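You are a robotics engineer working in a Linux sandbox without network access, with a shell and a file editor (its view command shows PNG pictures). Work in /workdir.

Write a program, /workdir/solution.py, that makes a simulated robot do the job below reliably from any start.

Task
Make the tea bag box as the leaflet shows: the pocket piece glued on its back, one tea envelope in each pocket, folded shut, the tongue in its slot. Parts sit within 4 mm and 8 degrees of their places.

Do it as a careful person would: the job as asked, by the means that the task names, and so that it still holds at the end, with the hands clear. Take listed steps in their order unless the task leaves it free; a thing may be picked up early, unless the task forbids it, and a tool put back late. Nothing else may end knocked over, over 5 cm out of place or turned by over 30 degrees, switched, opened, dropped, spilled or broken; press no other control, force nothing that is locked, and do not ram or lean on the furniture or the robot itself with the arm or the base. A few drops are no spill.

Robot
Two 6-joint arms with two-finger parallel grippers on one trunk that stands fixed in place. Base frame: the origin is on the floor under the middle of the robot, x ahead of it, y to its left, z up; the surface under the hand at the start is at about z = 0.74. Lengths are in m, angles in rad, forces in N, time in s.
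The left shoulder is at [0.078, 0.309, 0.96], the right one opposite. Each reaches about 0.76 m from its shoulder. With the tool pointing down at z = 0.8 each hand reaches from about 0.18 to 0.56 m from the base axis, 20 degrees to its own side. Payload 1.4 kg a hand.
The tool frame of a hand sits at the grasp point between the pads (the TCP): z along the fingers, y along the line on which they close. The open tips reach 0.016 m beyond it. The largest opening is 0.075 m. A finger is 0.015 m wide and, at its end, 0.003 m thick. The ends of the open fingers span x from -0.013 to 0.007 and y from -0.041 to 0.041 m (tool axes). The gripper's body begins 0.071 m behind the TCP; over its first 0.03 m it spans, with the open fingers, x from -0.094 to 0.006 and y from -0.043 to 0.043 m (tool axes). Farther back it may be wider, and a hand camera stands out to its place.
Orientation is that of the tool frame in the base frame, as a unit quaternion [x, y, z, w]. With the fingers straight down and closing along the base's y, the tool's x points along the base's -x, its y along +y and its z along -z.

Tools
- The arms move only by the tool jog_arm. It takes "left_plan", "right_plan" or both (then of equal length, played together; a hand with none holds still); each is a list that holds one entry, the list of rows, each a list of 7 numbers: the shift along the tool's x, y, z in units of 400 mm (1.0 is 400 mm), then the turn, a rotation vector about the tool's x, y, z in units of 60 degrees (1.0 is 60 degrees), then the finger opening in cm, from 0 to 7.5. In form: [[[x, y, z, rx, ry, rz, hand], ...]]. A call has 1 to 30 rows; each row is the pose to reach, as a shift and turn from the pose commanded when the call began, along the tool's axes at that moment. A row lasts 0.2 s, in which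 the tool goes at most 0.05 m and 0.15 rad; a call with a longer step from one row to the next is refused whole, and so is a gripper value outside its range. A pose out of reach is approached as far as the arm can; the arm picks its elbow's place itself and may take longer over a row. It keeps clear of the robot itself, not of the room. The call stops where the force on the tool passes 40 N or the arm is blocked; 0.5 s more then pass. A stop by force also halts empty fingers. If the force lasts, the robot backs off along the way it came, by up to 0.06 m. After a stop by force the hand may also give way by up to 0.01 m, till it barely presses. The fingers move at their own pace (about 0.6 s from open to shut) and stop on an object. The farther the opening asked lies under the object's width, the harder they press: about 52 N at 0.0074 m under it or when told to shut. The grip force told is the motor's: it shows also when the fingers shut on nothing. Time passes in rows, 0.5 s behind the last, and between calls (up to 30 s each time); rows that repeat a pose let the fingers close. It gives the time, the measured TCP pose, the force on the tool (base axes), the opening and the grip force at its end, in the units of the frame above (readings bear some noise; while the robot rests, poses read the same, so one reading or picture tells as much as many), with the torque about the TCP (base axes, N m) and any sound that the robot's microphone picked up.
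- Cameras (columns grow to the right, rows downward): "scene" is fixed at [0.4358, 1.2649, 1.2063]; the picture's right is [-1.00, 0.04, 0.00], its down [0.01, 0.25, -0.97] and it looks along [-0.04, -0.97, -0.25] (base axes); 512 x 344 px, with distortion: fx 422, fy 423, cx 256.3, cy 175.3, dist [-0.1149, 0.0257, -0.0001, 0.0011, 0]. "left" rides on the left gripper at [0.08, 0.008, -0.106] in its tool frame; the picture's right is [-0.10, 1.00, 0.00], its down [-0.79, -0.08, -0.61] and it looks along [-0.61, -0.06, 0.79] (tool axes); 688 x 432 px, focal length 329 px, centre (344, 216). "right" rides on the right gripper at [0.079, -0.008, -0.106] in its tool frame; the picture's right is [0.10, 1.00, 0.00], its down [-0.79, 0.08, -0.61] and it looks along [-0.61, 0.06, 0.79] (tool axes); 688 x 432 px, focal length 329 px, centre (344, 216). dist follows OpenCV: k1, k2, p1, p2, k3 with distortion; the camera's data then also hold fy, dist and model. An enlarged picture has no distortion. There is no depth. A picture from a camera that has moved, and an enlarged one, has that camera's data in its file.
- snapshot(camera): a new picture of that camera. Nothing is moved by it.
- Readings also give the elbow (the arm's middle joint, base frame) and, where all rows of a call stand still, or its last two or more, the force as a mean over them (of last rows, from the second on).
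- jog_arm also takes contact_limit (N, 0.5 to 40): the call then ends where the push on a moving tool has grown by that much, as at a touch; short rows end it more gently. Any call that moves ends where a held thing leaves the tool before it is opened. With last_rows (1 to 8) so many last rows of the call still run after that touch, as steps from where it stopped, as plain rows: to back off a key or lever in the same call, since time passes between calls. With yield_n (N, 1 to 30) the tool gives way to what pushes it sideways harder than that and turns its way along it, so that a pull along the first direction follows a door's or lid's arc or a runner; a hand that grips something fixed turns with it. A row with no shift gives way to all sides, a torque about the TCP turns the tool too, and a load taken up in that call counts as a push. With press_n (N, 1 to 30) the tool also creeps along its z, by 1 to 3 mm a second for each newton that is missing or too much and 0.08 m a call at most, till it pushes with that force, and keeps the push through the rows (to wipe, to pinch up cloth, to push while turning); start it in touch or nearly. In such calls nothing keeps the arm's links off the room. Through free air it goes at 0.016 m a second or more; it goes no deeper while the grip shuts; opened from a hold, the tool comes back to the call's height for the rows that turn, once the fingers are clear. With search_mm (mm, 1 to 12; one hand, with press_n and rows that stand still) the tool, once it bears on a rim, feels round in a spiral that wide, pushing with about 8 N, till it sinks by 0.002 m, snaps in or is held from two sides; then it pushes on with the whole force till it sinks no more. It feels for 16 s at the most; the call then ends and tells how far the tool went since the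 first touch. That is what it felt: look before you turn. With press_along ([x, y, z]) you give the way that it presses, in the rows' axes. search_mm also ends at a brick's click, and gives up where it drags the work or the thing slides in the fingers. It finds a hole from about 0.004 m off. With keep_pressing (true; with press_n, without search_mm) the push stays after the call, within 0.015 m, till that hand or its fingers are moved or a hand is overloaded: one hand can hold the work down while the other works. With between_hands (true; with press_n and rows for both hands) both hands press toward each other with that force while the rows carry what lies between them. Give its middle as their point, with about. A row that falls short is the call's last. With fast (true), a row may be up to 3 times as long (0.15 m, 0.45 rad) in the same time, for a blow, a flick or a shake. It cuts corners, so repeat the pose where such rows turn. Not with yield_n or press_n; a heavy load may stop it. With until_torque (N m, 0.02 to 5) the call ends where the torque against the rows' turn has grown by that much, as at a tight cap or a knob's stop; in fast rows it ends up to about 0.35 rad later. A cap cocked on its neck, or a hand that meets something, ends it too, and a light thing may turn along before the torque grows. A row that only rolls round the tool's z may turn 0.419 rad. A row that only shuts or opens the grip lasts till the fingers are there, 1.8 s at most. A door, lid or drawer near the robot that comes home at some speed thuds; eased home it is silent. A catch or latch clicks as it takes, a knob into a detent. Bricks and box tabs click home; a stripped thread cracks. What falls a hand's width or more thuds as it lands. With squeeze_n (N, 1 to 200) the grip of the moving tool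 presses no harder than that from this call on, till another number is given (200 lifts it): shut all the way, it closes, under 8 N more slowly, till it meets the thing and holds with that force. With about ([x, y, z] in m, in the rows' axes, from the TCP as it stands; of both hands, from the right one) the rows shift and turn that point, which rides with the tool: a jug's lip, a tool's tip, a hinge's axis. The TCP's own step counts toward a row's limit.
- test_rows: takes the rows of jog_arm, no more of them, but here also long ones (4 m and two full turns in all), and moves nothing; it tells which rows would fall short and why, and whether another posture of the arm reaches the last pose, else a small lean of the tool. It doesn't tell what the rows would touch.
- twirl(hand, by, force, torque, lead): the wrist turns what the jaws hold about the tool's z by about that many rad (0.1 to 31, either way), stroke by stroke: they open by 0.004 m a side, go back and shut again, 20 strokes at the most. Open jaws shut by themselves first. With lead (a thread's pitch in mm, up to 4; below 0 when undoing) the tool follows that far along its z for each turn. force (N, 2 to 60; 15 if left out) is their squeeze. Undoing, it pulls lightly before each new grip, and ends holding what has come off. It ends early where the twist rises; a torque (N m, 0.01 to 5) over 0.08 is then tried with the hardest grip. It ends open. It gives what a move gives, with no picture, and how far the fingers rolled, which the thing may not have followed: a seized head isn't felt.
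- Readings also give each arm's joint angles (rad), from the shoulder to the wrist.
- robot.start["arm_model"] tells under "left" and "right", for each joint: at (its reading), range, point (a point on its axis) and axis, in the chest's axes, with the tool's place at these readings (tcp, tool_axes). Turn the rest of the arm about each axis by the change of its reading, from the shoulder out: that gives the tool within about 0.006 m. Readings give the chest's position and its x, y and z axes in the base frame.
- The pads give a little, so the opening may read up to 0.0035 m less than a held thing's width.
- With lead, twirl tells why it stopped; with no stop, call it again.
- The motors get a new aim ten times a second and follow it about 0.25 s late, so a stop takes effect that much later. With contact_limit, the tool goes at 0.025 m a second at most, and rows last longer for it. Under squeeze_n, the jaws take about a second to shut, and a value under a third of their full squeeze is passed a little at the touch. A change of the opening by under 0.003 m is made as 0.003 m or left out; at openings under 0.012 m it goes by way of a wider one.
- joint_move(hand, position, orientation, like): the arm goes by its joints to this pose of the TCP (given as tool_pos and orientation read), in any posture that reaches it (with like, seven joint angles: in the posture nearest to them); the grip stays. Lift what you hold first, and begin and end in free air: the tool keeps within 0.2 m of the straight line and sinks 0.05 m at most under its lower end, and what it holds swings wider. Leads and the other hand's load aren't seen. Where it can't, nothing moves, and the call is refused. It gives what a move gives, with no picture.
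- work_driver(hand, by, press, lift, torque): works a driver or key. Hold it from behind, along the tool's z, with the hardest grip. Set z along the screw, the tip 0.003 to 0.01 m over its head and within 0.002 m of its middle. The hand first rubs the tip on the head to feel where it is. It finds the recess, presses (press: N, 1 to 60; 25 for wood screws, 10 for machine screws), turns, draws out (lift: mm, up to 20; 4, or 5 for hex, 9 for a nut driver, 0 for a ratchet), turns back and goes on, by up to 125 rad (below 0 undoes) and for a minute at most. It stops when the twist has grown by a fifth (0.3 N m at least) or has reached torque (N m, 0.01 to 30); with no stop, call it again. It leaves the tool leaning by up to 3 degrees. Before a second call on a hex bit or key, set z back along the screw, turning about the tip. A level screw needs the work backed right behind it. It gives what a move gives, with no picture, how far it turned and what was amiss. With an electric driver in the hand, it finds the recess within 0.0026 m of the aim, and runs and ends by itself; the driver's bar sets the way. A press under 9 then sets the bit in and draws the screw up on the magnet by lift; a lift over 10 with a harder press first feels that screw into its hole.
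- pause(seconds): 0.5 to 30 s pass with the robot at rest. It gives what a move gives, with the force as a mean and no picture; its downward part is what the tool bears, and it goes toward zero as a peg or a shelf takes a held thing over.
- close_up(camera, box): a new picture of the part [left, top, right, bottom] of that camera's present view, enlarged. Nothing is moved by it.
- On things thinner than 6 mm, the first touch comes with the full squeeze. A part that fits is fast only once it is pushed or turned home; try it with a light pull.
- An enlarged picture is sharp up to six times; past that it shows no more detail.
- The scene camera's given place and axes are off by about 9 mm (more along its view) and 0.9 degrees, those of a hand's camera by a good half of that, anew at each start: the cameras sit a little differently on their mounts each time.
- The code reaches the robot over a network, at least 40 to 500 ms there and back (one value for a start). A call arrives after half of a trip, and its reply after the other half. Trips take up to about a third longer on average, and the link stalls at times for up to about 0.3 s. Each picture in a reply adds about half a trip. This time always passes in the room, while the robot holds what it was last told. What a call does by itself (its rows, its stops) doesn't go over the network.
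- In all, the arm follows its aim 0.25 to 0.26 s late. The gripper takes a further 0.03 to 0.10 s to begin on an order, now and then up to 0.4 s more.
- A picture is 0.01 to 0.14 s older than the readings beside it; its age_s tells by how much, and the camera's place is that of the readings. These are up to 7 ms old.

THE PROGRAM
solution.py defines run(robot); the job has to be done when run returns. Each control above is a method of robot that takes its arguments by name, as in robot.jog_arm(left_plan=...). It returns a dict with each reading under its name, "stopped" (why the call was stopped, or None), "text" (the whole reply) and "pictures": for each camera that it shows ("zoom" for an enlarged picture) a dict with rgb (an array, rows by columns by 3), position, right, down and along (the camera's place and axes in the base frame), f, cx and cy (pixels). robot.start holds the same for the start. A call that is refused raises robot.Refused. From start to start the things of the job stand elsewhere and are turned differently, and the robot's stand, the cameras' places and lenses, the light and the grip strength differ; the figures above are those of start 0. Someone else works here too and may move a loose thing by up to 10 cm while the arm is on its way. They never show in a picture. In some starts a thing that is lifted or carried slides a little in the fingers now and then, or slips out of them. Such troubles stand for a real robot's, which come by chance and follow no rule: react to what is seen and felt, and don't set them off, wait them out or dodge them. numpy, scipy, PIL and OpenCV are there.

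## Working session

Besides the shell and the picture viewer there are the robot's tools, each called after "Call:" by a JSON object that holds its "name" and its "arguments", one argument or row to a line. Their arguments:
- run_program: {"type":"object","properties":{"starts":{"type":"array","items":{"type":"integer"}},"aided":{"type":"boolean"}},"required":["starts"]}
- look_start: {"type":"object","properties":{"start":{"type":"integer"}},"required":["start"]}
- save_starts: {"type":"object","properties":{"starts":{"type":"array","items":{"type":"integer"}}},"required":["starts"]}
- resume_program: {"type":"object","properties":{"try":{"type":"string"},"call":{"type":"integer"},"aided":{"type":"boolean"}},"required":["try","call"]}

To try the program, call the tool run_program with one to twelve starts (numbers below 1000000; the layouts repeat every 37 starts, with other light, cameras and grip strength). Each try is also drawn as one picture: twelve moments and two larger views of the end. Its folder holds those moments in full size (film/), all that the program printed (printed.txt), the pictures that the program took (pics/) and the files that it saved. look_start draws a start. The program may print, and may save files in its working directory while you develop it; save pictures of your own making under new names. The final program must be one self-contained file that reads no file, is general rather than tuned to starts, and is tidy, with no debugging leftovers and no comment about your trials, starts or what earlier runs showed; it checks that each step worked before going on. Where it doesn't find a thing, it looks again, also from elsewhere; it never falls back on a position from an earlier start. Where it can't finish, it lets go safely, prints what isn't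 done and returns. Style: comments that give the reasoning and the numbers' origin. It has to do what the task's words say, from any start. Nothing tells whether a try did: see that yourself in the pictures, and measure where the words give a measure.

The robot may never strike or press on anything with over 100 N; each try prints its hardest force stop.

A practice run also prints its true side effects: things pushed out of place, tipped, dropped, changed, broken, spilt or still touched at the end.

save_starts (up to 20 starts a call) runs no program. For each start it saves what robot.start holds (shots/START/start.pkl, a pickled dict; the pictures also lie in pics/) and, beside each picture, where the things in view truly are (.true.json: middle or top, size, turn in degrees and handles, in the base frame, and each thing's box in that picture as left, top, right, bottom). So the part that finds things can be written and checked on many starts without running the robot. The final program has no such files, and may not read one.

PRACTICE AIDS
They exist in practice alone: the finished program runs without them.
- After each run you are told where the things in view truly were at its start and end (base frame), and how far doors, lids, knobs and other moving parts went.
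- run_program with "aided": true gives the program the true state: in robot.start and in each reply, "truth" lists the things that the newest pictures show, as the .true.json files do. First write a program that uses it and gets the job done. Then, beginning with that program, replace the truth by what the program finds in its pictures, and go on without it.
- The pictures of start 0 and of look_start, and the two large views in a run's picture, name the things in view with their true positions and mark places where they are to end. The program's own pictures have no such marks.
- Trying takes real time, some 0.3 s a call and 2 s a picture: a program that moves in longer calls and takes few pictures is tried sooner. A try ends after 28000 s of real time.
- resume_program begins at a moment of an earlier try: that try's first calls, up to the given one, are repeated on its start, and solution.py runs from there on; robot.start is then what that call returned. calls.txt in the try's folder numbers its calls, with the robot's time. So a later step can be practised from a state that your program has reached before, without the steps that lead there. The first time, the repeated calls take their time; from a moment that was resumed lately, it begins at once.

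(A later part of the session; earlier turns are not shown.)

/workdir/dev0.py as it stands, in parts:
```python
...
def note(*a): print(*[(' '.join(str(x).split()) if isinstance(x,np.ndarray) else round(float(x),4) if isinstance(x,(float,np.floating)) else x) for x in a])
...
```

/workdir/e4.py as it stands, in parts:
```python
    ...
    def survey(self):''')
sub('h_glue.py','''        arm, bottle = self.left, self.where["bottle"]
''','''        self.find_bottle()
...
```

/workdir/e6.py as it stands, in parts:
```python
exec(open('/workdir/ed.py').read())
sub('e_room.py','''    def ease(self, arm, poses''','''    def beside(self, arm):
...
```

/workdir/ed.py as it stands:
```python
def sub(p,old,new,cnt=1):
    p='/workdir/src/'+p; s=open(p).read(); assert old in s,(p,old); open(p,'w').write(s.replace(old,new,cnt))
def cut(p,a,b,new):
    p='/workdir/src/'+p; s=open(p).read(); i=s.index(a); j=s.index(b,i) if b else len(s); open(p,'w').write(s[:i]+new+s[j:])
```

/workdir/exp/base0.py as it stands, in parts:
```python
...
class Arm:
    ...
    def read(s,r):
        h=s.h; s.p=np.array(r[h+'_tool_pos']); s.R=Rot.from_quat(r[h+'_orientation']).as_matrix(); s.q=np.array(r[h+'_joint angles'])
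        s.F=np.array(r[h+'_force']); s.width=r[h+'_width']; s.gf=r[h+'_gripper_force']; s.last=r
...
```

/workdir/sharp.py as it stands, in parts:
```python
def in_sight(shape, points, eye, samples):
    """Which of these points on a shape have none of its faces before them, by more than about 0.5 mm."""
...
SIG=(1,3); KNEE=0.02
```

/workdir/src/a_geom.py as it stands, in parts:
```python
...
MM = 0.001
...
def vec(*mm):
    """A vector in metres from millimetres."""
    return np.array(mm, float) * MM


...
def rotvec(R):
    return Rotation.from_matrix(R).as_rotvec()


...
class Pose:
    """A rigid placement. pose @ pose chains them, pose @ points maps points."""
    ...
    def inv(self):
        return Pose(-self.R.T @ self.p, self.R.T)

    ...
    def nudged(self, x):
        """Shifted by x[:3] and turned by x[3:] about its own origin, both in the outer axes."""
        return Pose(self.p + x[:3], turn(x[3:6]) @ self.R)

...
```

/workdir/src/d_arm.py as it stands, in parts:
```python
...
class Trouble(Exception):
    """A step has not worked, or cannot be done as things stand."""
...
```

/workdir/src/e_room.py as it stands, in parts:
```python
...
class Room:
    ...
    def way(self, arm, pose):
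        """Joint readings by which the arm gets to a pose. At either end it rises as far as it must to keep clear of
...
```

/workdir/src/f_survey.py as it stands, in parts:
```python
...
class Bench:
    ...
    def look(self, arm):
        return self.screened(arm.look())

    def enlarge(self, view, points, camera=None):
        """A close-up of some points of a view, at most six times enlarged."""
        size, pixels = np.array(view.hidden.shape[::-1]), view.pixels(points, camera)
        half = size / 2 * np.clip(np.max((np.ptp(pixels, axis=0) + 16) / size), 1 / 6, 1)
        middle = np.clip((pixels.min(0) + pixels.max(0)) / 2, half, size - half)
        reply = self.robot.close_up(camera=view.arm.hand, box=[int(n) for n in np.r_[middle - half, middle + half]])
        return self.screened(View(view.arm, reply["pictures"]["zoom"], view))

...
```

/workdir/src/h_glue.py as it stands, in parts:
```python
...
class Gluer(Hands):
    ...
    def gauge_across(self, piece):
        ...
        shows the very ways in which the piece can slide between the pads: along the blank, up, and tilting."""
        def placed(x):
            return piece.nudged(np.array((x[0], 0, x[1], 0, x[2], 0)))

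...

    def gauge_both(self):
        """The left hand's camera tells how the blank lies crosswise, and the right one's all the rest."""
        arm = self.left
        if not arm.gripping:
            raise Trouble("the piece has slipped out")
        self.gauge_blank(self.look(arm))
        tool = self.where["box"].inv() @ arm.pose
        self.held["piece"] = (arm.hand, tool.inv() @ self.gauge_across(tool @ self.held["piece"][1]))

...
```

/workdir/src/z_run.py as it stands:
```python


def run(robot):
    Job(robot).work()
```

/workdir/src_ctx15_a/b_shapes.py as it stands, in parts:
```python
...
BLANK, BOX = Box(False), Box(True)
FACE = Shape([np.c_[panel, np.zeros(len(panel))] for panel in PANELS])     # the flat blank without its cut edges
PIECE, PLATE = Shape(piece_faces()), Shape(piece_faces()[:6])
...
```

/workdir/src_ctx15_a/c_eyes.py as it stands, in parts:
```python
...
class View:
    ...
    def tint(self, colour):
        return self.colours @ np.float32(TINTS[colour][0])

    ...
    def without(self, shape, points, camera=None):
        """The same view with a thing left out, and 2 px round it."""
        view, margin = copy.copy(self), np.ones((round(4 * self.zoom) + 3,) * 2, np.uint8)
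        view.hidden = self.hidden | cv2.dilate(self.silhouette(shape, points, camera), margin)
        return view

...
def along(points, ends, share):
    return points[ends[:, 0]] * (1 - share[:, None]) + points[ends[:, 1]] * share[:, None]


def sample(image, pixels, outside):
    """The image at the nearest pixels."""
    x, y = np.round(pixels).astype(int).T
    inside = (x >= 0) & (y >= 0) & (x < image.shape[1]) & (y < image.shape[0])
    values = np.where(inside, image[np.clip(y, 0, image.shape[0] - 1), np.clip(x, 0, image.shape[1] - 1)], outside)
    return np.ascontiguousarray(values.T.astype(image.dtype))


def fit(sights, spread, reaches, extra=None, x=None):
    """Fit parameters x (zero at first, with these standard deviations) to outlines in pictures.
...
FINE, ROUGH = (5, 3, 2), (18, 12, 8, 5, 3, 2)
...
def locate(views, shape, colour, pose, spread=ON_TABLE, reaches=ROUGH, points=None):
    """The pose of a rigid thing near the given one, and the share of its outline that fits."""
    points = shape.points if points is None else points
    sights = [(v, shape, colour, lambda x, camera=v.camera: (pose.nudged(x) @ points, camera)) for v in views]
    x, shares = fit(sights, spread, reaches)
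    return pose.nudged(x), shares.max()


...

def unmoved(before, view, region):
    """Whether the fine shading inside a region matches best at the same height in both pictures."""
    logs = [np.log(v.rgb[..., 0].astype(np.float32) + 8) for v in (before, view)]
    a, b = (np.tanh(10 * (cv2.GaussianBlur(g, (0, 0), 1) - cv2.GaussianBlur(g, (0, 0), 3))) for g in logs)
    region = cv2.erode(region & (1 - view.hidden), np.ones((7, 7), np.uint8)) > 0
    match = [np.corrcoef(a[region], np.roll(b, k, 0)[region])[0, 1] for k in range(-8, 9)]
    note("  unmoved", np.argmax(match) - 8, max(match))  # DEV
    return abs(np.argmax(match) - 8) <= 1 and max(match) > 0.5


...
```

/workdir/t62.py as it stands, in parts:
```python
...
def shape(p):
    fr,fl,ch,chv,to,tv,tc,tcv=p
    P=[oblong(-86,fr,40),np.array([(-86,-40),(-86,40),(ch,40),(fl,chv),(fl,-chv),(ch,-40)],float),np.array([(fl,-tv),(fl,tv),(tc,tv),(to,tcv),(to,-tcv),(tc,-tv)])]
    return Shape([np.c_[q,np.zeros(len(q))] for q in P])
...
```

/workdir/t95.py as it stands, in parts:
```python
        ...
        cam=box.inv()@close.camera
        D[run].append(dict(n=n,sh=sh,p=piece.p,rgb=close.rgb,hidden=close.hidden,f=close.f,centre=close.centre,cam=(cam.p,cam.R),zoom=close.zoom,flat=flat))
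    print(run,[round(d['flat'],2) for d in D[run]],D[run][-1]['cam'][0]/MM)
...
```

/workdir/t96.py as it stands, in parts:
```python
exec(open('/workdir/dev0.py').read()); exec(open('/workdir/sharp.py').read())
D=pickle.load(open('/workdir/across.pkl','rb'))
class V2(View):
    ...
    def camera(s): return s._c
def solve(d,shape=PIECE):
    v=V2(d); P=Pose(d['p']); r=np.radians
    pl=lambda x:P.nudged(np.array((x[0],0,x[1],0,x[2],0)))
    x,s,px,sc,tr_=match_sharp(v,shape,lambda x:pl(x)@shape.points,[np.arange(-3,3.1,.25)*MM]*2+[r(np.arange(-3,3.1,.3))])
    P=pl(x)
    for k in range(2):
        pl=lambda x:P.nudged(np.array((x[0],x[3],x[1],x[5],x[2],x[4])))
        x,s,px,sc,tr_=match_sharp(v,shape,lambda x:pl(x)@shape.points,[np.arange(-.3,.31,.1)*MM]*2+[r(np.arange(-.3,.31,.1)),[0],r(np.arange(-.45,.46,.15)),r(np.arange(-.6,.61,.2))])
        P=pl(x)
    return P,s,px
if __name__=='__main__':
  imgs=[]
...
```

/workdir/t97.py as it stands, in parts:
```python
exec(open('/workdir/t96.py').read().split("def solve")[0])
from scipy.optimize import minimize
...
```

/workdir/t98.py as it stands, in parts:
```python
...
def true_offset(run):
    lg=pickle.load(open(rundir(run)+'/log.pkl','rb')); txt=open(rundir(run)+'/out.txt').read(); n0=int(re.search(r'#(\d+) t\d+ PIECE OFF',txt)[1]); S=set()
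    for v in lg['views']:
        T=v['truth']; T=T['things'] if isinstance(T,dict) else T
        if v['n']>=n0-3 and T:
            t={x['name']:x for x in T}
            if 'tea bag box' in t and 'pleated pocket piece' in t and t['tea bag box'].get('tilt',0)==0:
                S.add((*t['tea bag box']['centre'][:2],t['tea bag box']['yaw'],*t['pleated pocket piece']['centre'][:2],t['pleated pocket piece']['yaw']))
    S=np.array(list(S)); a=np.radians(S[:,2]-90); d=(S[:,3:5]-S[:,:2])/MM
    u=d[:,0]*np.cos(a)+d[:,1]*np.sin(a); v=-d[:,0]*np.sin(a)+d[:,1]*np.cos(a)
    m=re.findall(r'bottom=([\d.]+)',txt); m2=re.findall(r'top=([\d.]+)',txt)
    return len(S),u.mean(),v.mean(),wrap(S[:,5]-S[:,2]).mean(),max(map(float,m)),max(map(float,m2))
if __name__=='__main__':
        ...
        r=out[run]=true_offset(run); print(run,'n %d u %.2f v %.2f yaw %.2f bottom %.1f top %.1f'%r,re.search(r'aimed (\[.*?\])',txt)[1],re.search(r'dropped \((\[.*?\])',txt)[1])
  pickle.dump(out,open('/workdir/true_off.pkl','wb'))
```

```bash
cd /workdir && sed -i 's/max(map(float,m)),max(map(float,m2))/max(map(float,m+[0])),max(map(float,m2+[0]))/' t98.py && python3 t98.py
```

```text
095_start3 n 2 u 0.69 v -1.24 yaw 0.00 bottom 0.0 top 0.0 [-0.15 -0.88 7.22] [-0.4 -0.9  0. ]
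095_start5 n 2 u 0.01 v -1.12 yaw 0.00 bottom 0.0 top 0.0 [0.31 0.02 7.71] [ 0.7  0.  -0.6]
095_start6 n 2 u 0.00 v 0.00 yaw 0.00 bottom 0.0 top 0.0 [-0.01 0.35 8.37] [0.3 0.4 0.1]
095_start8 n 2 u 0.30 v 1.08 yaw 0.00 bottom 0.0 top 0.0 [0.14 0.81 7.35] [0.4 0.8 0.4]
096_start0 n 14 u 0.41 v -0.78 yaw 0.00 bottom 90.4 top 91.4 [ 0.09 -1.25 7.37] [ 0.4 -1.3  0.3]
096_start1 n 15 u -0.70 v 0.02 yaw 0.00 bottom 92.1 top 90.3 [0.26 0.59 7.21] [-0.6  0.6  0.6]
096_start10 n 14 u -0.30 v 0.84 yaw -0.07 bottom 91.7 top 90.6 [-0.22 0.21 6.28] [-0.2  0.2  0.1]
096_start12 n 14 u 0.48 v -0.49 yaw -0.57 bottom 90.1 top 92.9 [ 0.02 -0.36 6.17] [-0.  -0.4 -0. ]
096_start13 n 15 u -0.09 v 1.02 yaw 0.00 bottom 91.2 top 88.6 [-0.07 0.59 7.69] [-0.3  0.6  0.2]
096_start2 n 13 u 0.30 v -0.12 yaw 0.00 bottom 90.6 top 91.1 [-0.28 -0.08 7.39] [ 0.4 -0.1 -0.1]
096_start6 n 18 u 0.67 v -0.06 yaw -0.33 bottom 90.1 top 92.9 [0.16 0.09 7.1 ] [ 1.   0.1 -0.1]
097_start11 n 14 u 0.54 v 0.62 yaw -0.36 bottom 89.9 top 93.3 [0.05 0.77 6.97] [0.  0.8 0.2]
097_start14 n 25 u -1.82 v -1.09 yaw 0.16 bottom 57.6 top 25.2 [ 0.03 -0.87 7.72] [-2.1 -0.9 -0.3]
097_start15 n 18 u -1.49 v -0.97 yaw -0.39 bottom 93.5 top 32.7 [-0.24 -0.84 6.99] [-1.5 -0.8 -0.3]
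097_start16 n 12 u 0.54 v 0.36 yaw 0.00 bottom 90.6 top 91.6 [0.1 0.05 6.37] [0.2 0.1 0.3]
097_start17 n 15 u 0.07 v -0.47 yaw 0.00 bottom 91.0 top 90.8 [ 0.2 -0.54 6.77] [ 0.1 -0.5  0. ]
097_start19 n 13 u 0.21 v 0.24 yaw -0.69 bottom 90.5 top 91.6 [ 0.21 -0.24 7.25] [-0.  -0.2 -0.3]
097_start9 n 15 u 0.20 v 0.31 yaw 0.00 bottom 90.9 top 92.2 [0.09 0.8 7.7 ] [0.4 0.8 0.2]
```

```bash
cd /workdir && sed -i "s/zoom=close.zoom,flat=flat)/zoom=close.zoom,flat=flat,tint=close.tint('card').astype(np.float16),card=close.mask('card'),blank=close.without(BLANK,box@BLANK.points).hidden,own=View(j.right,pic(close.file),view).hidden)/" t95.py && python3 t95.py >/dev/null && cat > t99.py <<'E'
exec(open('/workdir/t96.py').read().split("def solve")[0])
TR=pickle.load(open('/workdir/true_off.pkl','rb'))
def profiles(view, shape, place, n):
    camera, points = view.camera, place(np.zeros(n))
    counts = np.maximum(1, np.linalg.norm(np.diff(view.pixels(points)[shape.edges], axis=1)[:, 0], axis=1) // 4).astype(int)
    ends, share = np.repeat(shape.edges, counts, 0), np.concatenate([(np.arange(n) + 0.5) / n for n in counts])
    pixels = view.pixels(along(points, ends, share))
    keep = np.nonzero(in_sight(shape, points, camera.p, along(points, ends, share)) & (sample(view.hidden, pixels, 1) == 0))[0]
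    keep = keep[np.unique(np.round(pixels[keep] / 2), axis=0, return_index=True)[1]]
    ends, share, pixels = ends[keep], share[keep], pixels[keep]
    tangents = np.diff(view.pixels(points)[ends], axis=1)[:, 0]
    tangents /= np.linalg.norm(tangents, axis=1, keepdims=True)
    normals, steps = tangents[:, ::-1] * (1, -1), np.arange(-160, 161) / 4
    line = pixels[:, None] + steps[:, None] * normals[:, None]
    def prof(image): return sum(map_coordinates(image, (line + t * tangents[:, None]).T[::-1], order=1, mode="nearest").T for t in (-2, -1, 0, 1, 2)) / 5
    profile = prof(np.log(view.rgb.astype(np.float32).sum(2) + 24))
    fine, coarse = (np.abs(gaussian_filter1d(profile, 4 * sigma, axis=1, order=1)) * 4 for sigma in SIG)
    sharp = np.clip(fine - coarse, 0, None)
    sharp = sharp / (sharp + KNEE) * (sample(view.hidden, line, 1) == 0)
    step = np.abs(gaussian_filter1d(prof(np.clip(view.d['tint'].astype(np.float32),.5,1.5)), 4 * 1.5, axis=1, order=1)) * 4 * 4 * (sample(view.blank, line, 1) == 0)
    w = np.where(np.abs(points[ends[:,0],0]-points[ends[:,1],0])>.05, WL, 1)[:,None]
    sharp = sharp * w * (1 + K * step)
    slopes = np.array([np.sum((view.pixels(along(place(step), ends, share)) - pixels) * normals, 1) / 1e-2 for step in 1e-2 * np.eye(n)])
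    return sharp,slopes,pixels
SC=np.r_[MM,MM,MM,[np.radians(1)]*3]
def solve(d,shape=PIECE,spread=(3,1e-3,3,2,3,1),seed=0):
    v=V2(d); v.d=d; v.blank=d['blank']; P=Pose(d['p']); rng=np.random.default_rng(seed); spread=np.array(spread)
    for rnd in range(2):
        sharp,slopes,px=profiles(v,shape,lambda x:P.nudged(x*SC)@shape.points,6)
        def sc(T): return sharp[np.arange(len(px)),np.clip(np.round(T@slopes*4).astype(int)+160,0,320)].mean(1)
        best=np.zeros((1,6))
        for s,n in ((.6,8000),(.25,3000),(.1,1500),(.04,1000),(.015,500))[2*rnd:]:
            T=np.r_[best,best[rng.integers(len(best),size=n)]+rng.normal(size=(n,6))*spread*s]
            S=sc(T); best=T[np.argsort(-S)[:max(n//100,3)]]
        P=P.nudged(best[0]*SC)
    return P,S.max(),px
if __name__=='__main__':
  for K,WL in ((3,1),(6,1),(3,.4),(8,.4)):
    E=[];F=[]
    for run,L in D.items():
        P,s,px=solve(L[-2]); Q,s2,_=solve(L[-1]); t=TR[run][1] if TR[run][0]>5 else Q.p[0]/MM; E.append(t-P.p[0]/MM); F.append(t-Q.p[0]/MM)
        if (K,WL)==(3,.4): print(run,'true %.2f held %.2f w %.1f'%(t,P.p[0]/MM,P.p[2]/MM),np.degrees(rotvec(P.R)),'%.2f dropped %.2f %.2f'%(s,Q.p[0]/MM,Q.p[2]/MM),np.round(L[-1]['cam'][0]/MM))
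    print(K,WL,np.array(E),np.mean(E).round(2),np.std(E).round(2),'dropped',np.mean(F).round(2),np.std(F).round(2))
E
time python3 t99.py
```

```text
3 1 [-0.17 -0.01  0.47  0.09  0.27 -0.11 -0.01  0.14  0.03 -0.47  0.47  0.21 -0.48  0.05  0.35 -0.88  0.25 -0.1 ] 0.01 0.34 dropped -0.05 0.24
6 1 [-0.14 -0.05  0.46  0.23  0.23 -0.05 -0.01  0.1  -0.02 -0.24  0.55  0.23 -0.25  0.1   0.37 -0.91  0.23 -0.04] 0.04 0.32 dropped -0.06 0.26
095_start3 true -0.22 held -0.06 w 7.7 [ 0.86 -0.2   0.71] 0.52 dropped -0.22 0.06 [-133.  274.  189.]
095_start5 true 0.59 held 0.69 w 7.9 [ 1.    0.05 -0.38] 0.44 dropped 0.59 -0.13 [141. 273. 195.]
095_start6 true 0.53 held 0.06 w 8.6 [ 1.35  0.09 -0.18] 0.43 dropped 0.53 -0.04 [199. 229. 188.]
095_start8 true 0.19 held 0.08 w 7.8 [-0.81  0.03  0.09] 0.41 dropped 0.19 0.28 [  21. -287.  217.]
096_start0 true 0.41 held 0.14 w 7.7 [-0.44 -0.38  0.09] 0.38 dropped 0.48 0.31 [  22. -287.  224.]
096_start1 true -0.70 held -0.62 w 9.3 [-0.46  0.59  0.01] 0.38 dropped -0.66 0.33 [ 10. 282. 221.]
096_start10 true -0.30 held -0.29 w 6.9 [-0.75 -0.11 -0.09] 0.36 dropped -0.27 0.27 [  14. -281.  218.]
096_start12 true 0.48 held 0.33 w 6.8 [1.17 0.37 0.07] 0.54 dropped 0.32 -0.19 [-125.  274.  188.]
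096_start13 true -0.09 held -0.13 w 7.9 [-0.84 -0.11 -0.11] 0.50 dropped -0.33 0.08 [-115. -274.  188.]
096_start2 true 0.30 held 0.85 w 7.8 [-0.05 -1.15 -0.32] 0.49 dropped 0.79 -0.26 [221. 234. 263.]
096_start6 true 0.67 held 0.29 w 7.6 [ 1.12  0.65 -0.32] 0.43 dropped 1.25 -0.12 [192. 239. 185.]
097_start11 true 0.54 held 0.35 w 7.4 [1.08 0.28 0.13] 0.51 dropped 0.37 -0.03 [-131.  275.  193.]
097_start14 true -1.82 held -1.48 w 10.3 [-0.82  2.62  0.46] 0.33 dropped -1.88 0.12 [  3. 281. 216.]
097_start15 true -1.49 held -1.53 w 9.0 [-0.11  2.26  0.03] 0.29 dropped -1.48 0.03 [  4. 279. 221.]
097_start16 true 0.54 held 0.16 w 6.9 [-0.32 -0.16 -0.02] 0.37 dropped 0.33 0.12 [  19. -284.  216.]
097_start17 true 0.07 held 0.93 w 7.2 [ 0.14 -1.26 -0.  ] 0.43 dropped 0.58 -0.18 [ 149. -267.  186.]
097_start19 true 0.21 held -0.06 w 7.6 [-1.   -0.52 -0.65] 0.43 dropped -0.14 -0.09 [-121. -269.  197.]
097_start9 true 0.20 held 0.26 w 8.2 [ 0.96  0.45 -0.58] 0.44 dropped 0.88 -0.06 [202. 231. 192.]
3 0.4 [-0.16 -0.1   0.48  0.11  0.28 -0.08 -0.01  0.15  0.04 -0.54  0.39  0.19 -0.34  0.04  0.37 -0.86  0.27 -0.06] 0.01 0.33 dropped -0.07 0.29
8 0.4 [-0.18 -0.09  0.49  0.15  0.28  0.01  0.01  0.14  0.06 -0.23  0.24  0.18 -0.33  0.09  0.36 -0.81  0.27 -0.23] 0.02 0.29 dropped -0.06 0.28
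real	2m35.518s
user	3m21.936s
sys	0m13.352s
```

```bash
cd /workdir && cat > t100.py <<'E'
exec(open('/workdir/t99.py').read().split("if __name__")[0])
from multiprocessing import Pool
K,WL=8,.4
def one(a):
    run,spread=a; L=D[run]; P,s,px=solve(L[-2],spread=spread); return P.p[0]/MM,(P@vec(0,0,14))[0]/MM,*np.degrees(rotvec(P.R)),P.p[2]/MM,s
R=[r for r in D if TR[r][0]>5]; t=np.array([TR[r][1] for r in R]); cu=np.array([D[r][-1]['cam'][0][0]/MM for r in R]); print(cu.round())
for spread in ((3,1e-3,3,2,3,1),(3,1e-3,3,2,3,1e-3),(3,1e-3,3,1e-3,3,1e-3)):
    with Pool(6) as p: o=np.array(p.map(one,[(r,spread) for r in R]))
    print(spread)
    for k in (0,1):
        e=t-o[:,k]; c=np.polyfit(cu,e,1); print('  ',e,e.mean().round(2),e.std().round(2),(c*(100,1)),(e-np.polyval(c,cu)).std().round(2))
    print('   tilt',o[:,3]); print('   s',o[:,6])
E
nproc; time OMP_NUM_THREADS=1 python3 t100.py
```

```text
2
[  22.   10.   14. -125. -115.  221.  192. -131.    3.    4.   19.  149. -121.  202.]
(3, 0.001, 3, 2, 3, 1)
   [ 0.28  0.01  0.01  0.14  0.06 -0.23  0.24  0.18 -0.33  0.09  0.36 -0.81  0.27 -0.23] 0.0 0.3 [-0.12  0.03] 0.27
   [ 0.37 -0.17  0.02  0.04  0.06 -0.    0.13  0.12 -0.95 -0.47  0.41 -0.49  0.37 -0.23] -0.06 0.37 [-0.07 -0.04] 0.36
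   tilt [-0.36  0.72 -0.03  0.4   0.   -0.94  0.47  0.24  2.57  2.32 -0.21 -1.3  -0.44 -0.  ]
   s [0.54 0.47 0.5  0.77 0.75 0.72 0.63 0.66 0.36 0.31 0.49 0.53 0.62 0.69]
(3, 0.001, 3, 2, 3, 0.001)
   [ 0.33 -0.08 -0.03  0.15 -0.02 -0.46  0.1   0.17 -0.06  0.05  0.34 -0.78  0.15 -0.46] -0.04 0.31 [-0.16 -0.  ] 0.24
   [ 0.42 -0.22 -0.02 -0.   -0.   -0.39  0.05  0.07 -0.78 -0.52  0.39 -0.47  0.15 -0.38] -0.12 0.34 [-0.1 -0.1] 0.32
   tilt [-0.37  0.61 -0.04  0.62 -0.06 -0.26  0.24  0.37  2.96  2.31 -0.21 -1.23 -0.01 -0.32]
   s [0.54 0.46 0.5  0.77 0.75 0.66 0.62 0.68 0.35 0.3  0.5  0.51 0.61 0.66]
(3, 0.001, 3, 0.001, 3, 0.001)
   [ 0.17 -0.1  -0.1   0.13  0.   -0.62  0.1   0.19 -0.21  0.03  0.28 -0.83  0.18 -0.34] -0.08 0.31 [-0.17 -0.04] 0.24
   [ 0.35 -0.27 -0.08  0.09  0.03 -0.27  0.04  0.17 -0.95 -0.53  0.35 -0.52  0.23 -0.31] -0.12 0.36 [-0.1  -0.09] 0.34
   tilt [-0.72  0.69 -0.1   0.14 -0.13 -1.45  0.25  0.1   3.04  2.3  -0.27 -1.27 -0.17 -0.1 ]
   s [0.5  0.46 0.48 0.65 0.63 0.65 0.62 0.56 0.32 0.3  0.46 0.54 0.57 0.66]
real	0m19.105s
user	0m32.457s
sys	0m3.645s
```

```bash
cd /workdir && cp -r src src_ctx16_a && cat > e7.py <<'E'
exec(open('/workdir/ed.py').read())
sub('c_eyes.py','''def unmoved(before, view, region):''','''def visible_edges(view, shape, points):
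    """Samples of the shape's edges, every 4 px, that none of its own faces hide: the edges' ends and the share of the way."""
    counts = 1 + (np.linalg.norm(np.diff(view.pixels(points)[shape.edges], axis=1)[:, 0], axis=1) / 4).astype(int)
    ends, share = np.repeat(shape.edges, counts, 0), np.concatenate([(np.arange(n) + 0.5) / n for n in counts])
    eye, pixels = view.camera.p, view.pixels(along(points, ends, share))
    rays, seen = along(points, ends, share) - eye, sample(view.hidden, pixels, 1) == 0
    for corners in (points[face] - eye for face in shape.faces):
        normal = np.cross(corners[1] - corners[0], corners[2] - corners[0])
        through = np.abs(np.sign(rays @ np.cross(corners, np.roll(corners, -1, 0)).T).sum(1)) == len(corners)
        seen &= ~through | (corners[0] @ normal / (rays @ normal) > 0.9985)      # 0.5 mm at a camera's distance
    keep = np.nonzero(seen)[0][np.unique(np.round(pixels[seen] / 2), axis=0, return_index=True)[1]]
    return ends[keep], share[keep]


def match_piece(view, bare, place, ranges):
    """Before the blank, the piece shows only by the sharp steps in brightness at its edges; shadows are softer.
    Finds the x within +-ranges at which place(x), the piece's points, has the most such steps along its edges,
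    and their mean sharpness (0 to 1). The pleats' long edges are easily taken for each other, so they count
    for less, and edges against the table, in the view bare that leaves out the blank, for much more."""
    points = place(0 * ranges)
    ends, share = visible_edges(view, PIECE, points)
    pixels, tangents = view.pixels(along(points, ends, share)), np.diff(view.pixels(points)[ends], axis=1)[:, 0]
    tangents /= np.linalg.norm(tangents, axis=1, keepdims=True)
    normals = tangents[:, ::-1] * (1, -1)
    line = pixels[:, None] + np.arange(-160, 161)[:, None] / 4 * normals[:, None]       # 40 px each way, in quarters

    def slope(image, blur):
        rows = [map_coordinates(image, (line + t * tangents[:, None]).T[::-1], order=1, mode="nearest").T for t in (-1.5, 0, 1.5)]
        return 4 * np.abs(gaussian_filter1d(np.mean(rows, 0), 4 * blur, axis=1, order=1))

    brightness = np.log(view.rgb.sum(2) + 24.0)
    sharp = np.maximum(slope(brightness, 1) - slope(brightness, 3), 0) * (sample(view.hidden, line, 1) == 0)
    sharp /= sharp + 0.02
    outer = slope(np.clip(view.tint("card"), 0.5, 1.5), 1.5) * (sample(bare.hidden, line, 1) == 0)
    worth = sharp * (1 + 32 * outer) * np.where(np.ptp(PIECE.points[ends, 0], axis=1) > 0.05, 0.4, 1)[:, None]
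    shifts = np.array([np.sum((view.pixels(along(place(x), ends, share)) - pixels) * normals, 1) for x in np.diag(ranges)])

    def mean(values, tries):
        return values[np.arange(len(line)), np.clip(np.round(4 * tries @ shifts).astype(int) + 160, 0, 320)].mean(1)

    best, rng = np.zeros((1, len(ranges))), np.random.default_rng(0)
    for width, count in ((1, 12000), (0.3, 3000), (0.1, 2000), (0.03, 1000)):
        tries = np.r_[best, rng.choice(best, count) + rng.uniform(-width, width, (count, len(ranges)))]
        best = tries[np.argsort(-mean(worth, tries))[:count // 100]]
    return best[0] * ranges, mean(sharp, best[:1])[0]


def unmoved(before, view, region):''')
cut('h_glue.py','''        def placed(x):
            return piece.nudged(np.array((x[0], 0, x[1], 0, x[2], 0)))''','''    def gauge_both(self):''','''        def placed(u, w, tilt, roll=0.0):
            return piece.nudged(np.array((u, 0, w, roll, tilt, 0)))

        view, box = self.look(self.right), self.where["box"]
        box, camera = locate([view.without(PIECE, box @ piece @ PIECE.points)], FACE, "face", box, [0.005] * 3 + [0.02] * 3)[0], view.camera
        rough = fit([(view.without(BLANK, box @ BLANK.points), PIECE, "card", lambda x: (box @ placed(*x) @ PIECE.points, camera))],
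                    (0.005, 0.005, 0.1), ROUGH)[0]
        piece = placed(*rough)
        ends = [self.enlarge(view, box @ FACE.points[part]) for part in (FACE.points[:, 0] < -0.1, FACE.points[:, 0] > 0.16)]
        close = self.enlarge(view, box @ piece @ PIECE.points)
        box, flat = locate([v.without(PIECE, box @ piece @ PIECE.points) for v in (view, close, *ends)],
                           FACE, "face", box, [0.003] * 3 + [0.02] * 3, ROUGH[2:])
        # The piece hangs 0.35 mm farther from this camera than the other one has it (measured).
        farther = box @ Pose(vec(0, -0.35 * np.sign((box.inv() @ camera.p)[1]), 0))
        x, sharpness = match_piece(close, close.without(BLANK, box @ BLANK.points), lambda x: farther @ placed(*x) @ PIECE.points,
                                   np.array((0.004, 0.004, 0.07, 0.025)))
        note("  across", flat, sharpness, piece.p / MM, rough[:2] / MM, np.degrees(rough[2]), x[:2] / MM, np.degrees(x[2:]), "cam", box.inv() @ view.camera.p / MM)  # DEV
        if flat < 0.6 or sharpness < 0.35:
            raise Trouble("the piece is not to be made out from the side")
        return placed(*x[:3])

''')
E
cat ed.py; python3 e7.py; cat > t101.py <<'E'
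exec(open('/workdir/t96.py').read().split("def solve")[0].replace("exec(open('/workdir/sharp.py').read())",""))
TR=pickle.load(open('/workdir/true_off.pkl','rb'))
import time
def solve(d,off=(0,0,0)):
    v=V2(d); v.tint=lambda c:d['tint'].astype(np.float32); b=copy.copy(v); b.hidden=d['blank']; P=Pose(d['p']).nudged(np.array((off[0]*MM,0,off[1]*MM,0,np.radians(off[2]),0)))
    far=Pose(vec(0,-.35*np.sign(d['cam'][0][1]),0)); pl=lambda u,w,t,r=0:P.nudged(np.array((u,0,w,r,t,0)))
    x,s=match_piece(v,b,lambda x:far@pl(*x)@PIECE.points,np.array((.004,.004,.07,.025))); return pl(*x),s
E=[]
for run,L in D.items():
    t0=time.process_time(); P,s=solve(L[-2]); dt=time.process_time()-t0; o=[solve(L[-2],f) for f in((2,-2,-2),(-2,2,2),(0,7,0))]; Q,s2=solve(L[-1]); F,s3=solve(L[0])
    if TR[run][0]>5: E.append(TR[run][1]-P.p[0]/MM)
    print(run,'true %.2f held %.2f w %.1f'%(TR[run][1],P.p[0]/MM,P.p[2]/MM),np.degrees(rotvec(P.R))[:2],'s %.2f'%s,'others',np.array([q.p[0]/MM for q,_ in o]),np.array([q for _,q in o]),'dropped %.2f %.2f'%(Q.p[0]/MM,Q.p[2]/MM),'first %.1f %.1f %.2f'%(*(F.p-L[0]['p'])[::2]/MM,s3),'%.1fs'%dt)
print(np.array(E),np.mean(E),np.std(E))
E
python3 t101.py
```

```text
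def sub(p,old,new,cnt=1):
    p='/workdir/src/'+p; s=open(p).read(); assert old in s,(p,old); open(p,'w').write(s.replace(old,new,cnt))
def cut(p,a,b,new):
    p='/workdir/src/'+p; s=open(p).read(); i=s.index(a); j=s.index(b,i) if b else len(s); open(p,'w').write(s[:i]+new+s[j:])
095_start3 true 0.69 held 0.19 w 7.4 [0.84 0.25] s 0.58 others [0.16 0.18 0.26] [0.5  0.57 0.36] dropped -0.04 -0.18 first -0.3 -0.5 0.57 0.6s
095_start5 true 0.01 held 0.42 w 7.4 [-0.55  0.29] s 0.36 others [0.44 0.34 0.5 ] [0.37 0.36 0.23] dropped 0.57 -0.36 first 0.1 -0.2 0.34 0.7s
095_start6 true 0.00 held -0.02 w 8.4 [ 1.26 -0.1 ] s 0.52 others [ 0.04 -0.15 -0.06] [0.5  0.49 0.25] dropped 0.22 -0.29 first 0.5 -0.3 0.37 0.8s
095_start8 true 0.30 held -0.02 w 7.6 [-0.76  0.01] s 0.62 others [-0.13  0.03 -0.07] [0.54 0.55 0.38] dropped 0.19 0.02 first -0.2 0.5 0.56 0.7s
096_start0 true 0.41 held 0.05 w 7.4 [-0.47 -0.33] s 0.54 others [-0.03  0.24  0.  ] [0.48 0.52 0.31] dropped 0.43 0.06 first 0.0 -0.1 0.53 0.8s
096_start1 true -0.70 held -0.61 w 9.0 [-0.51  0.64] s 0.59 others [-0.62 -0.66 -1.45] [0.53 0.6  0.39] dropped -0.70 0.26 first -0.1 -0.5 0.52 0.8s
096_start10 true -0.30 held -0.29 w 6.7 [-0.67 -0.1 ] s 0.51 others [-0.32 -0.12 -0.22] [0.46 0.51 0.3 ] dropped -0.29 -0.16 first -0.1 0.4 0.49 0.9s
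096_start12 true 0.48 held 0.39 w 6.5 [1.21 0.55] s 0.64 others [0.42 0.43 0.43] [0.58 0.65 0.38] dropped 0.32 -0.46 first -0.1 -0.2 0.65 0.7s
096_start13 true -0.09 held -0.03 w 7.7 [-0.77  0.13] s 0.63 others [ 0.    0.07 -0.05] [0.6  0.6  0.42] dropped -0.22 -0.13 first -0.2 0.0 0.59 0.8s
096_start2 true 0.30 held 0.21 w 7.2 [-0.98  0.11] s 0.48 others [0.26 0.55 0.19] [0.45 0.5  0.3 ] dropped 0.54 -0.45 first 0.4 -0.5 0.51 0.5s
096_start6 true 0.67 held 0.08 w 7.3 [1.03 0.39] s 0.46 others [ 0.2  -0.04  0.14] [0.46 0.45 0.25] dropped 0.87 -0.30 first 0.3 -0.4 0.38 1.0s
097_start11 true 0.54 held 0.48 w 7.1 [1.12 0.36] s 0.65 others [0.38 0.48 0.5 ] [0.59 0.64 0.47] dropped 0.41 -0.21 first -0.0 -0.4 0.66 0.8s
097_start14 true -1.82 held -1.62 w 10.4 [-1.37  2.84] s 0.54 others [-1.66 -1.72 -1.47] [0.5  0.58 0.49] dropped -1.88 -0.23 first -0.3 -1.0 0.50 0.8s
097_start15 true -1.49 held -1.48 w 8.9 [-0.38  2.25] s 0.49 others [-1.49 -1.5  -1.43] [0.45 0.54 0.45] dropped -1.44 -0.23 first -0.0 -0.0 0.57 0.7s
097_start16 true 0.54 held 0.16 w 6.7 [-0.35 -0.26] s 0.59 others [0.08 0.08 0.04] [0.54 0.55 0.32] dropped 0.31 -0.30 first -0.1 0.6 0.52 0.5s
097_start17 true 0.07 held 0.73 w 6.7 [-0.23 -1.26] s 0.65 others [0.52 0.68 0.56] [0.55 0.64 0.39] dropped 0.51 -0.46 first 0.4 0.4 0.61 0.7s
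097_start19 true 0.21 held 0.21 w 7.3 [-0.95 -0.06] s 0.52 others [0.12 0.3  0.13] [0.51 0.51 0.38] dropped 0.03 -0.31 first -0.4 0.1 0.55 1.0s
097_start9 true 0.20 held 0.42 w 7.8 [ 0.99 -0.11] s 0.51 others [0.24 0.19 0.44] [0.46 0.49 0.22] dropped 0.43 -0.24 first 0.6 -0.2 0.39 0.8s
[ 0.36 -0.1  -0.01  0.08 -0.06  0.09  0.59  0.06 -0.2  -0.01  0.38 -0.65 -0.   -0.22] 0.022424874109619027 0.28886078075188376
```

```bash
cd /workdir && ls && wc -l src/*.py && cat ed.py && cat build.py
```

```text
across.pkl
build.py
dev0.py
devkit.py
dry.py
e1.py
e2.py
e3.py
e4.py
e5.py
e6.py
e7.py
ed.py
exp
kin.py
m1.py
m1b.py
m2.py
m3.py
m30.py
m31.py
m32.py
m33.py
m34.py
m35.py
m36.py
m37.py
m38.py
m39.py
m4.py
m40.py
m41.py
m42.py
m43.py
m5.py
mont.py
o
pics
runs
s
sharp.py
shots
solution.py
src
src_ctx10_a
src_ctx11_a
src_ctx12_a
src_ctx13_a
src_ctx15_a
src_ctx16_a
src_ctx9_a
start0
t1.py
t10.py
t100.py
t101.py
t11.py
t12.py
t13.py
t14.py
t15.py
t16.py
t17.py
t2.py
t20.py
t21.py
t22.py
t23.py
t24.py
t25.py
t26.py
t27.py
t28.py
t29.py
t3.py
t30.py
t31.py
t32.py
t33.py
t34.py
t35.py
t36.py
t4.py
t40.py
t41.py
t42.py
t43.py
t44.py
t45.py
t46.py
t47.py
t48.py
t49.py
t5.py
t50.py
t51.py
t52.py
t53.py
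t54.py
t55.py
t56.py
t57.py
t58.py
t59.py
t6.py
t60.py
t61.py
t62.py
t63.py
t64.py
t65.py
t66.py
t67.py
t7.py
t70.py
t71.py
t72.py
t73.py
t74.py
t75.py
t76.py
t77.py
t8.py
t80.py
t81.py
t82.py
t83.py
t84.py
t85.py
t86.py
t87.py
t88.py
t89.py
t9.py
t90.py
t91.py
t92.py
t93.py
t94.py
t95.py
t96.py
t97.py
t98.py
t99.py
tk
true_off.pkl
vis0.py
   149 src/a_geom.py
   122 src/b_shapes.py
   336 src/c_eyes.py
   207 src/d_arm.py
   131 src/e_room.py
   338 src/f_survey.py
   217 src/g_handle.py
   331 src/h_glue.py
   110 src/i_box.py
    97 src/j_fill.py
   336 src/k_fold.py
    92 src/l_job.py
     4 src/z_run.py
  2470 total
def sub(p,old,new,cnt=1):
    p='/workdir/src/'+p; s=open(p).read(); assert old in s,(p,old); open(p,'w').write(s.replace(old,new,cnt))
def cut(p,a,b,new):
    p='/workdir/src/'+p; s=open(p).read(); i=s.index(a); j=s.index(b,i) if b else len(s); open(p,'w').write(s[:i]+new+s[j:])
# build.py main.py [run tag]: dev build -> solution.py ; build.py final -> the deliverable
import sys,glob,re,base64,zlib,pickle
src=''.join(open(f).read() for f in sorted(glob.glob('/workdir/src/[a-y]_*.py')))
if sys.argv[1]=='final':
    out=''.join(l for l in (src+open('/workdir/src/z_run.py').read()).splitlines(True) if not l.rstrip().endswith('# DEV'))
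else:
    c=''
    if len(sys.argv)>2:
        d=sorted(glob.glob(f'/workdir/runs/{sys.argv[2]}*'),key=len)[0]; raw=open(f'{d}/ck_{sys.argv[3]}.pkl','rb').read(); c=base64.b64encode(zlib.compress(raw)).decode(); print('resume',d.split('/')[-1],'call',pickle.loads(raw)['n'])
    out=src+open('/workdir/devkit.py').read()+f'CHECKPOINT={c!r}\n'+open(sys.argv[1]).read()
compile(out,'solution.py','exec'); open('/workdir/solution.py','w').write(out)
```

```bash
cd /workdir && cat src/j_fill.py
```

```text
# ------------------------------------------------------------------------------------------------
# Steps 3 to 5: an envelope goes into each pocket.
# ------------------------------------------------------------------------------------------------
# In the rack an envelope is taken by its side edges from the label's side. Held so, the fingers would
# reach under it, so it is laid down and taken again at its tail, by the fingers' lowest corner.
RACK_GRIPS = [grip_at(vec(-3, 0, 9), vec(-22, 0, 0), 180, pitch - 90) for pitch in (40, 35, 30, 25, 18, 10, 0, -8)]
TAIL_GRIP = grip_at(TOE, vec(-30, 0, -2.2), 0, 36)
FLAT_GRIPS = [grip_at(TOE, vec(-8 if yaw == 0 else 8, 0, -2.2), yaw, pitch) for pitch in (10, 25, 0) for yaw in (0, 180)]


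def entering(pocket, u, lift, dip):
    """An envelope's pose in the box's frame: the lower edge of its nose at u, lift (mm) over the
    pocket's floor, and its nose down by dip degrees."""
    R = about(Y, dip)
    return Pose(vec(u, 0, LEDGES[pocket][1] + lift) - R @ vec(34, 0, -2.5), R)


def way_in(pocket):
    """Aslant onto the ledge before the pocket's mouth, which forgives 3 mm along the way, and along the
    floor, until the fingers are 2 mm from the side walls."""
    mouth = MOUTHS[pocket]
    return [entering(pocket, mouth - 12, 6.8, 9), entering(pocket, mouth + 2, -0.5, 9),
            entering(pocket, mouth + 6, 0, 7), entering(pocket, (9, 10.5, 13)[pocket], 0.8, 5)]


class Filler(Carrier):
    def filling_ease(self, box):
        return self.room.ease(self.right, [box @ way_in(k)[i] @ TAIL_GRIP for k in (0, 2) for i in (0, -1)], ("box", "table"), 0.075)

    def present_box(self):
        """Leave the box with its mouths toward the right hand and its top wing raised by about 12 degrees."""
        tilt = 0 if self.angles[TOP] > 8 else 32
        if not tilt and self.filling_ease(self.where["box"]) > 0.4:
            return
        places = sorted(self.places(self.filling_ease, [(0, 110)]),
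                        key=lambda p: np.linalg.norm(p.p[:2] - (0.34, self.middle)) + abs(p.yaw - 70) / 600)
        pose = self.take_box_to([[p, tipped(p, TOP, tilt)] for p in places])[0]
        arm = self.arms[self.held["box"][0]]
        if tilt:
            self.tip_box(pose, TOP, tilt)
        self.set_down(pose)
        self.measure_creases(self.close_look(arm, "box"))
        self.park(self.left)

    def fill(self, name):
        if name not in self.held:
            self.present_box()
        self.lay_ready(name, (self.where["box"] @ vec(-60, -110, 0))[:2], self.right, [TAIL_GRIP], RACK_GRIPS, FLAT_GRIPS)
        self.present_box()
        self.take(self.right, name, [TAIL_GRIP])
        self.check_held(name)
        self.insert(name)

    def over_roof(self, view, name):
        """Whether an envelope's colour shows on its pocket's roof, beside the notch."""
        pocket = ORDER.index(name)
        roof = np.array([vec(MOUTHS[pocket] + 3.5, side * v, ROOFS[pocket]) for v in range(20, 25) for side in (-1, 1)])
        share = sample(view.mask(name), view.pixels(self.where["box"] @ roof), 0).mean()
        note("  roof", name, share)  # DEV
        return share > 0.5

    def push_in(self, name, way):
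        """The box is light and is pushed along by up to 10 mm, so the envelope is moved on until a picture shows it inside."""
        arm = self.right
        arm.creep(*(self.tool_for(name, self.where["box"] @ pose) for pose in way), step=0.003)
        for _ in range(3):
            view = self.look(arm)
            past = self.past(view, name)
            self.put("box", max((locate([past], BOX, "card", self.where["box"] @ Pose(vec(u, 0, 0)), UNMOVED, points=self.whole("box"))
                                 for u in (0, 5, 10)), key=lambda entry: entry[1])[0])
            self.sight(past, "box")
            depth = (self.where["box"].inv() @ arm.pose @ self.held[name][1] @ vec(34, 0, 0))[0] / MM - MOUTHS[ORDER.index(name)]
            note("  depth", depth, tr("envelope", "box"))  # DEV
            if self.over_roof(view, name):
                break
            if depth > 6:
                return
            arm.creep(self.tool_for(name, self.where["box"] @ way[-1]), step=0.003)
        raise Trouble(f"the {name} envelope has not gone into its pocket")

    def insert(self, name):
        """The side walls leave the envelope 3 mm on either side, so it is lined up while it is over them."""
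        arm, pocket = self.right, ORDER.index(name)
        way, held = way_in(pocket), self.held[name][1]
        self.hover(name, "box", lambda: self.where["box"] @ way[0], (((37 - LEDGES[pocket][1]) * MM, 0.0013), (0.0, 0.002)))
        note(tr("envelope", "box"))  # DEV
        if np.linalg.norm(self.held[name][1].minus(held)[3:]) > 0.2:
            raise Trouble(f"the {name} envelope has turned in the fingers")
        try:
            self.push_in(name, way)
        except Trouble:
            arm.creep(*(self.tool_for(name, self.where["box"] @ pose) for pose in way[-2::-1]), step=0.008)
            raise
        self.let_go(name, None)
        note(tr("envelope", "box"))  # DEV
```

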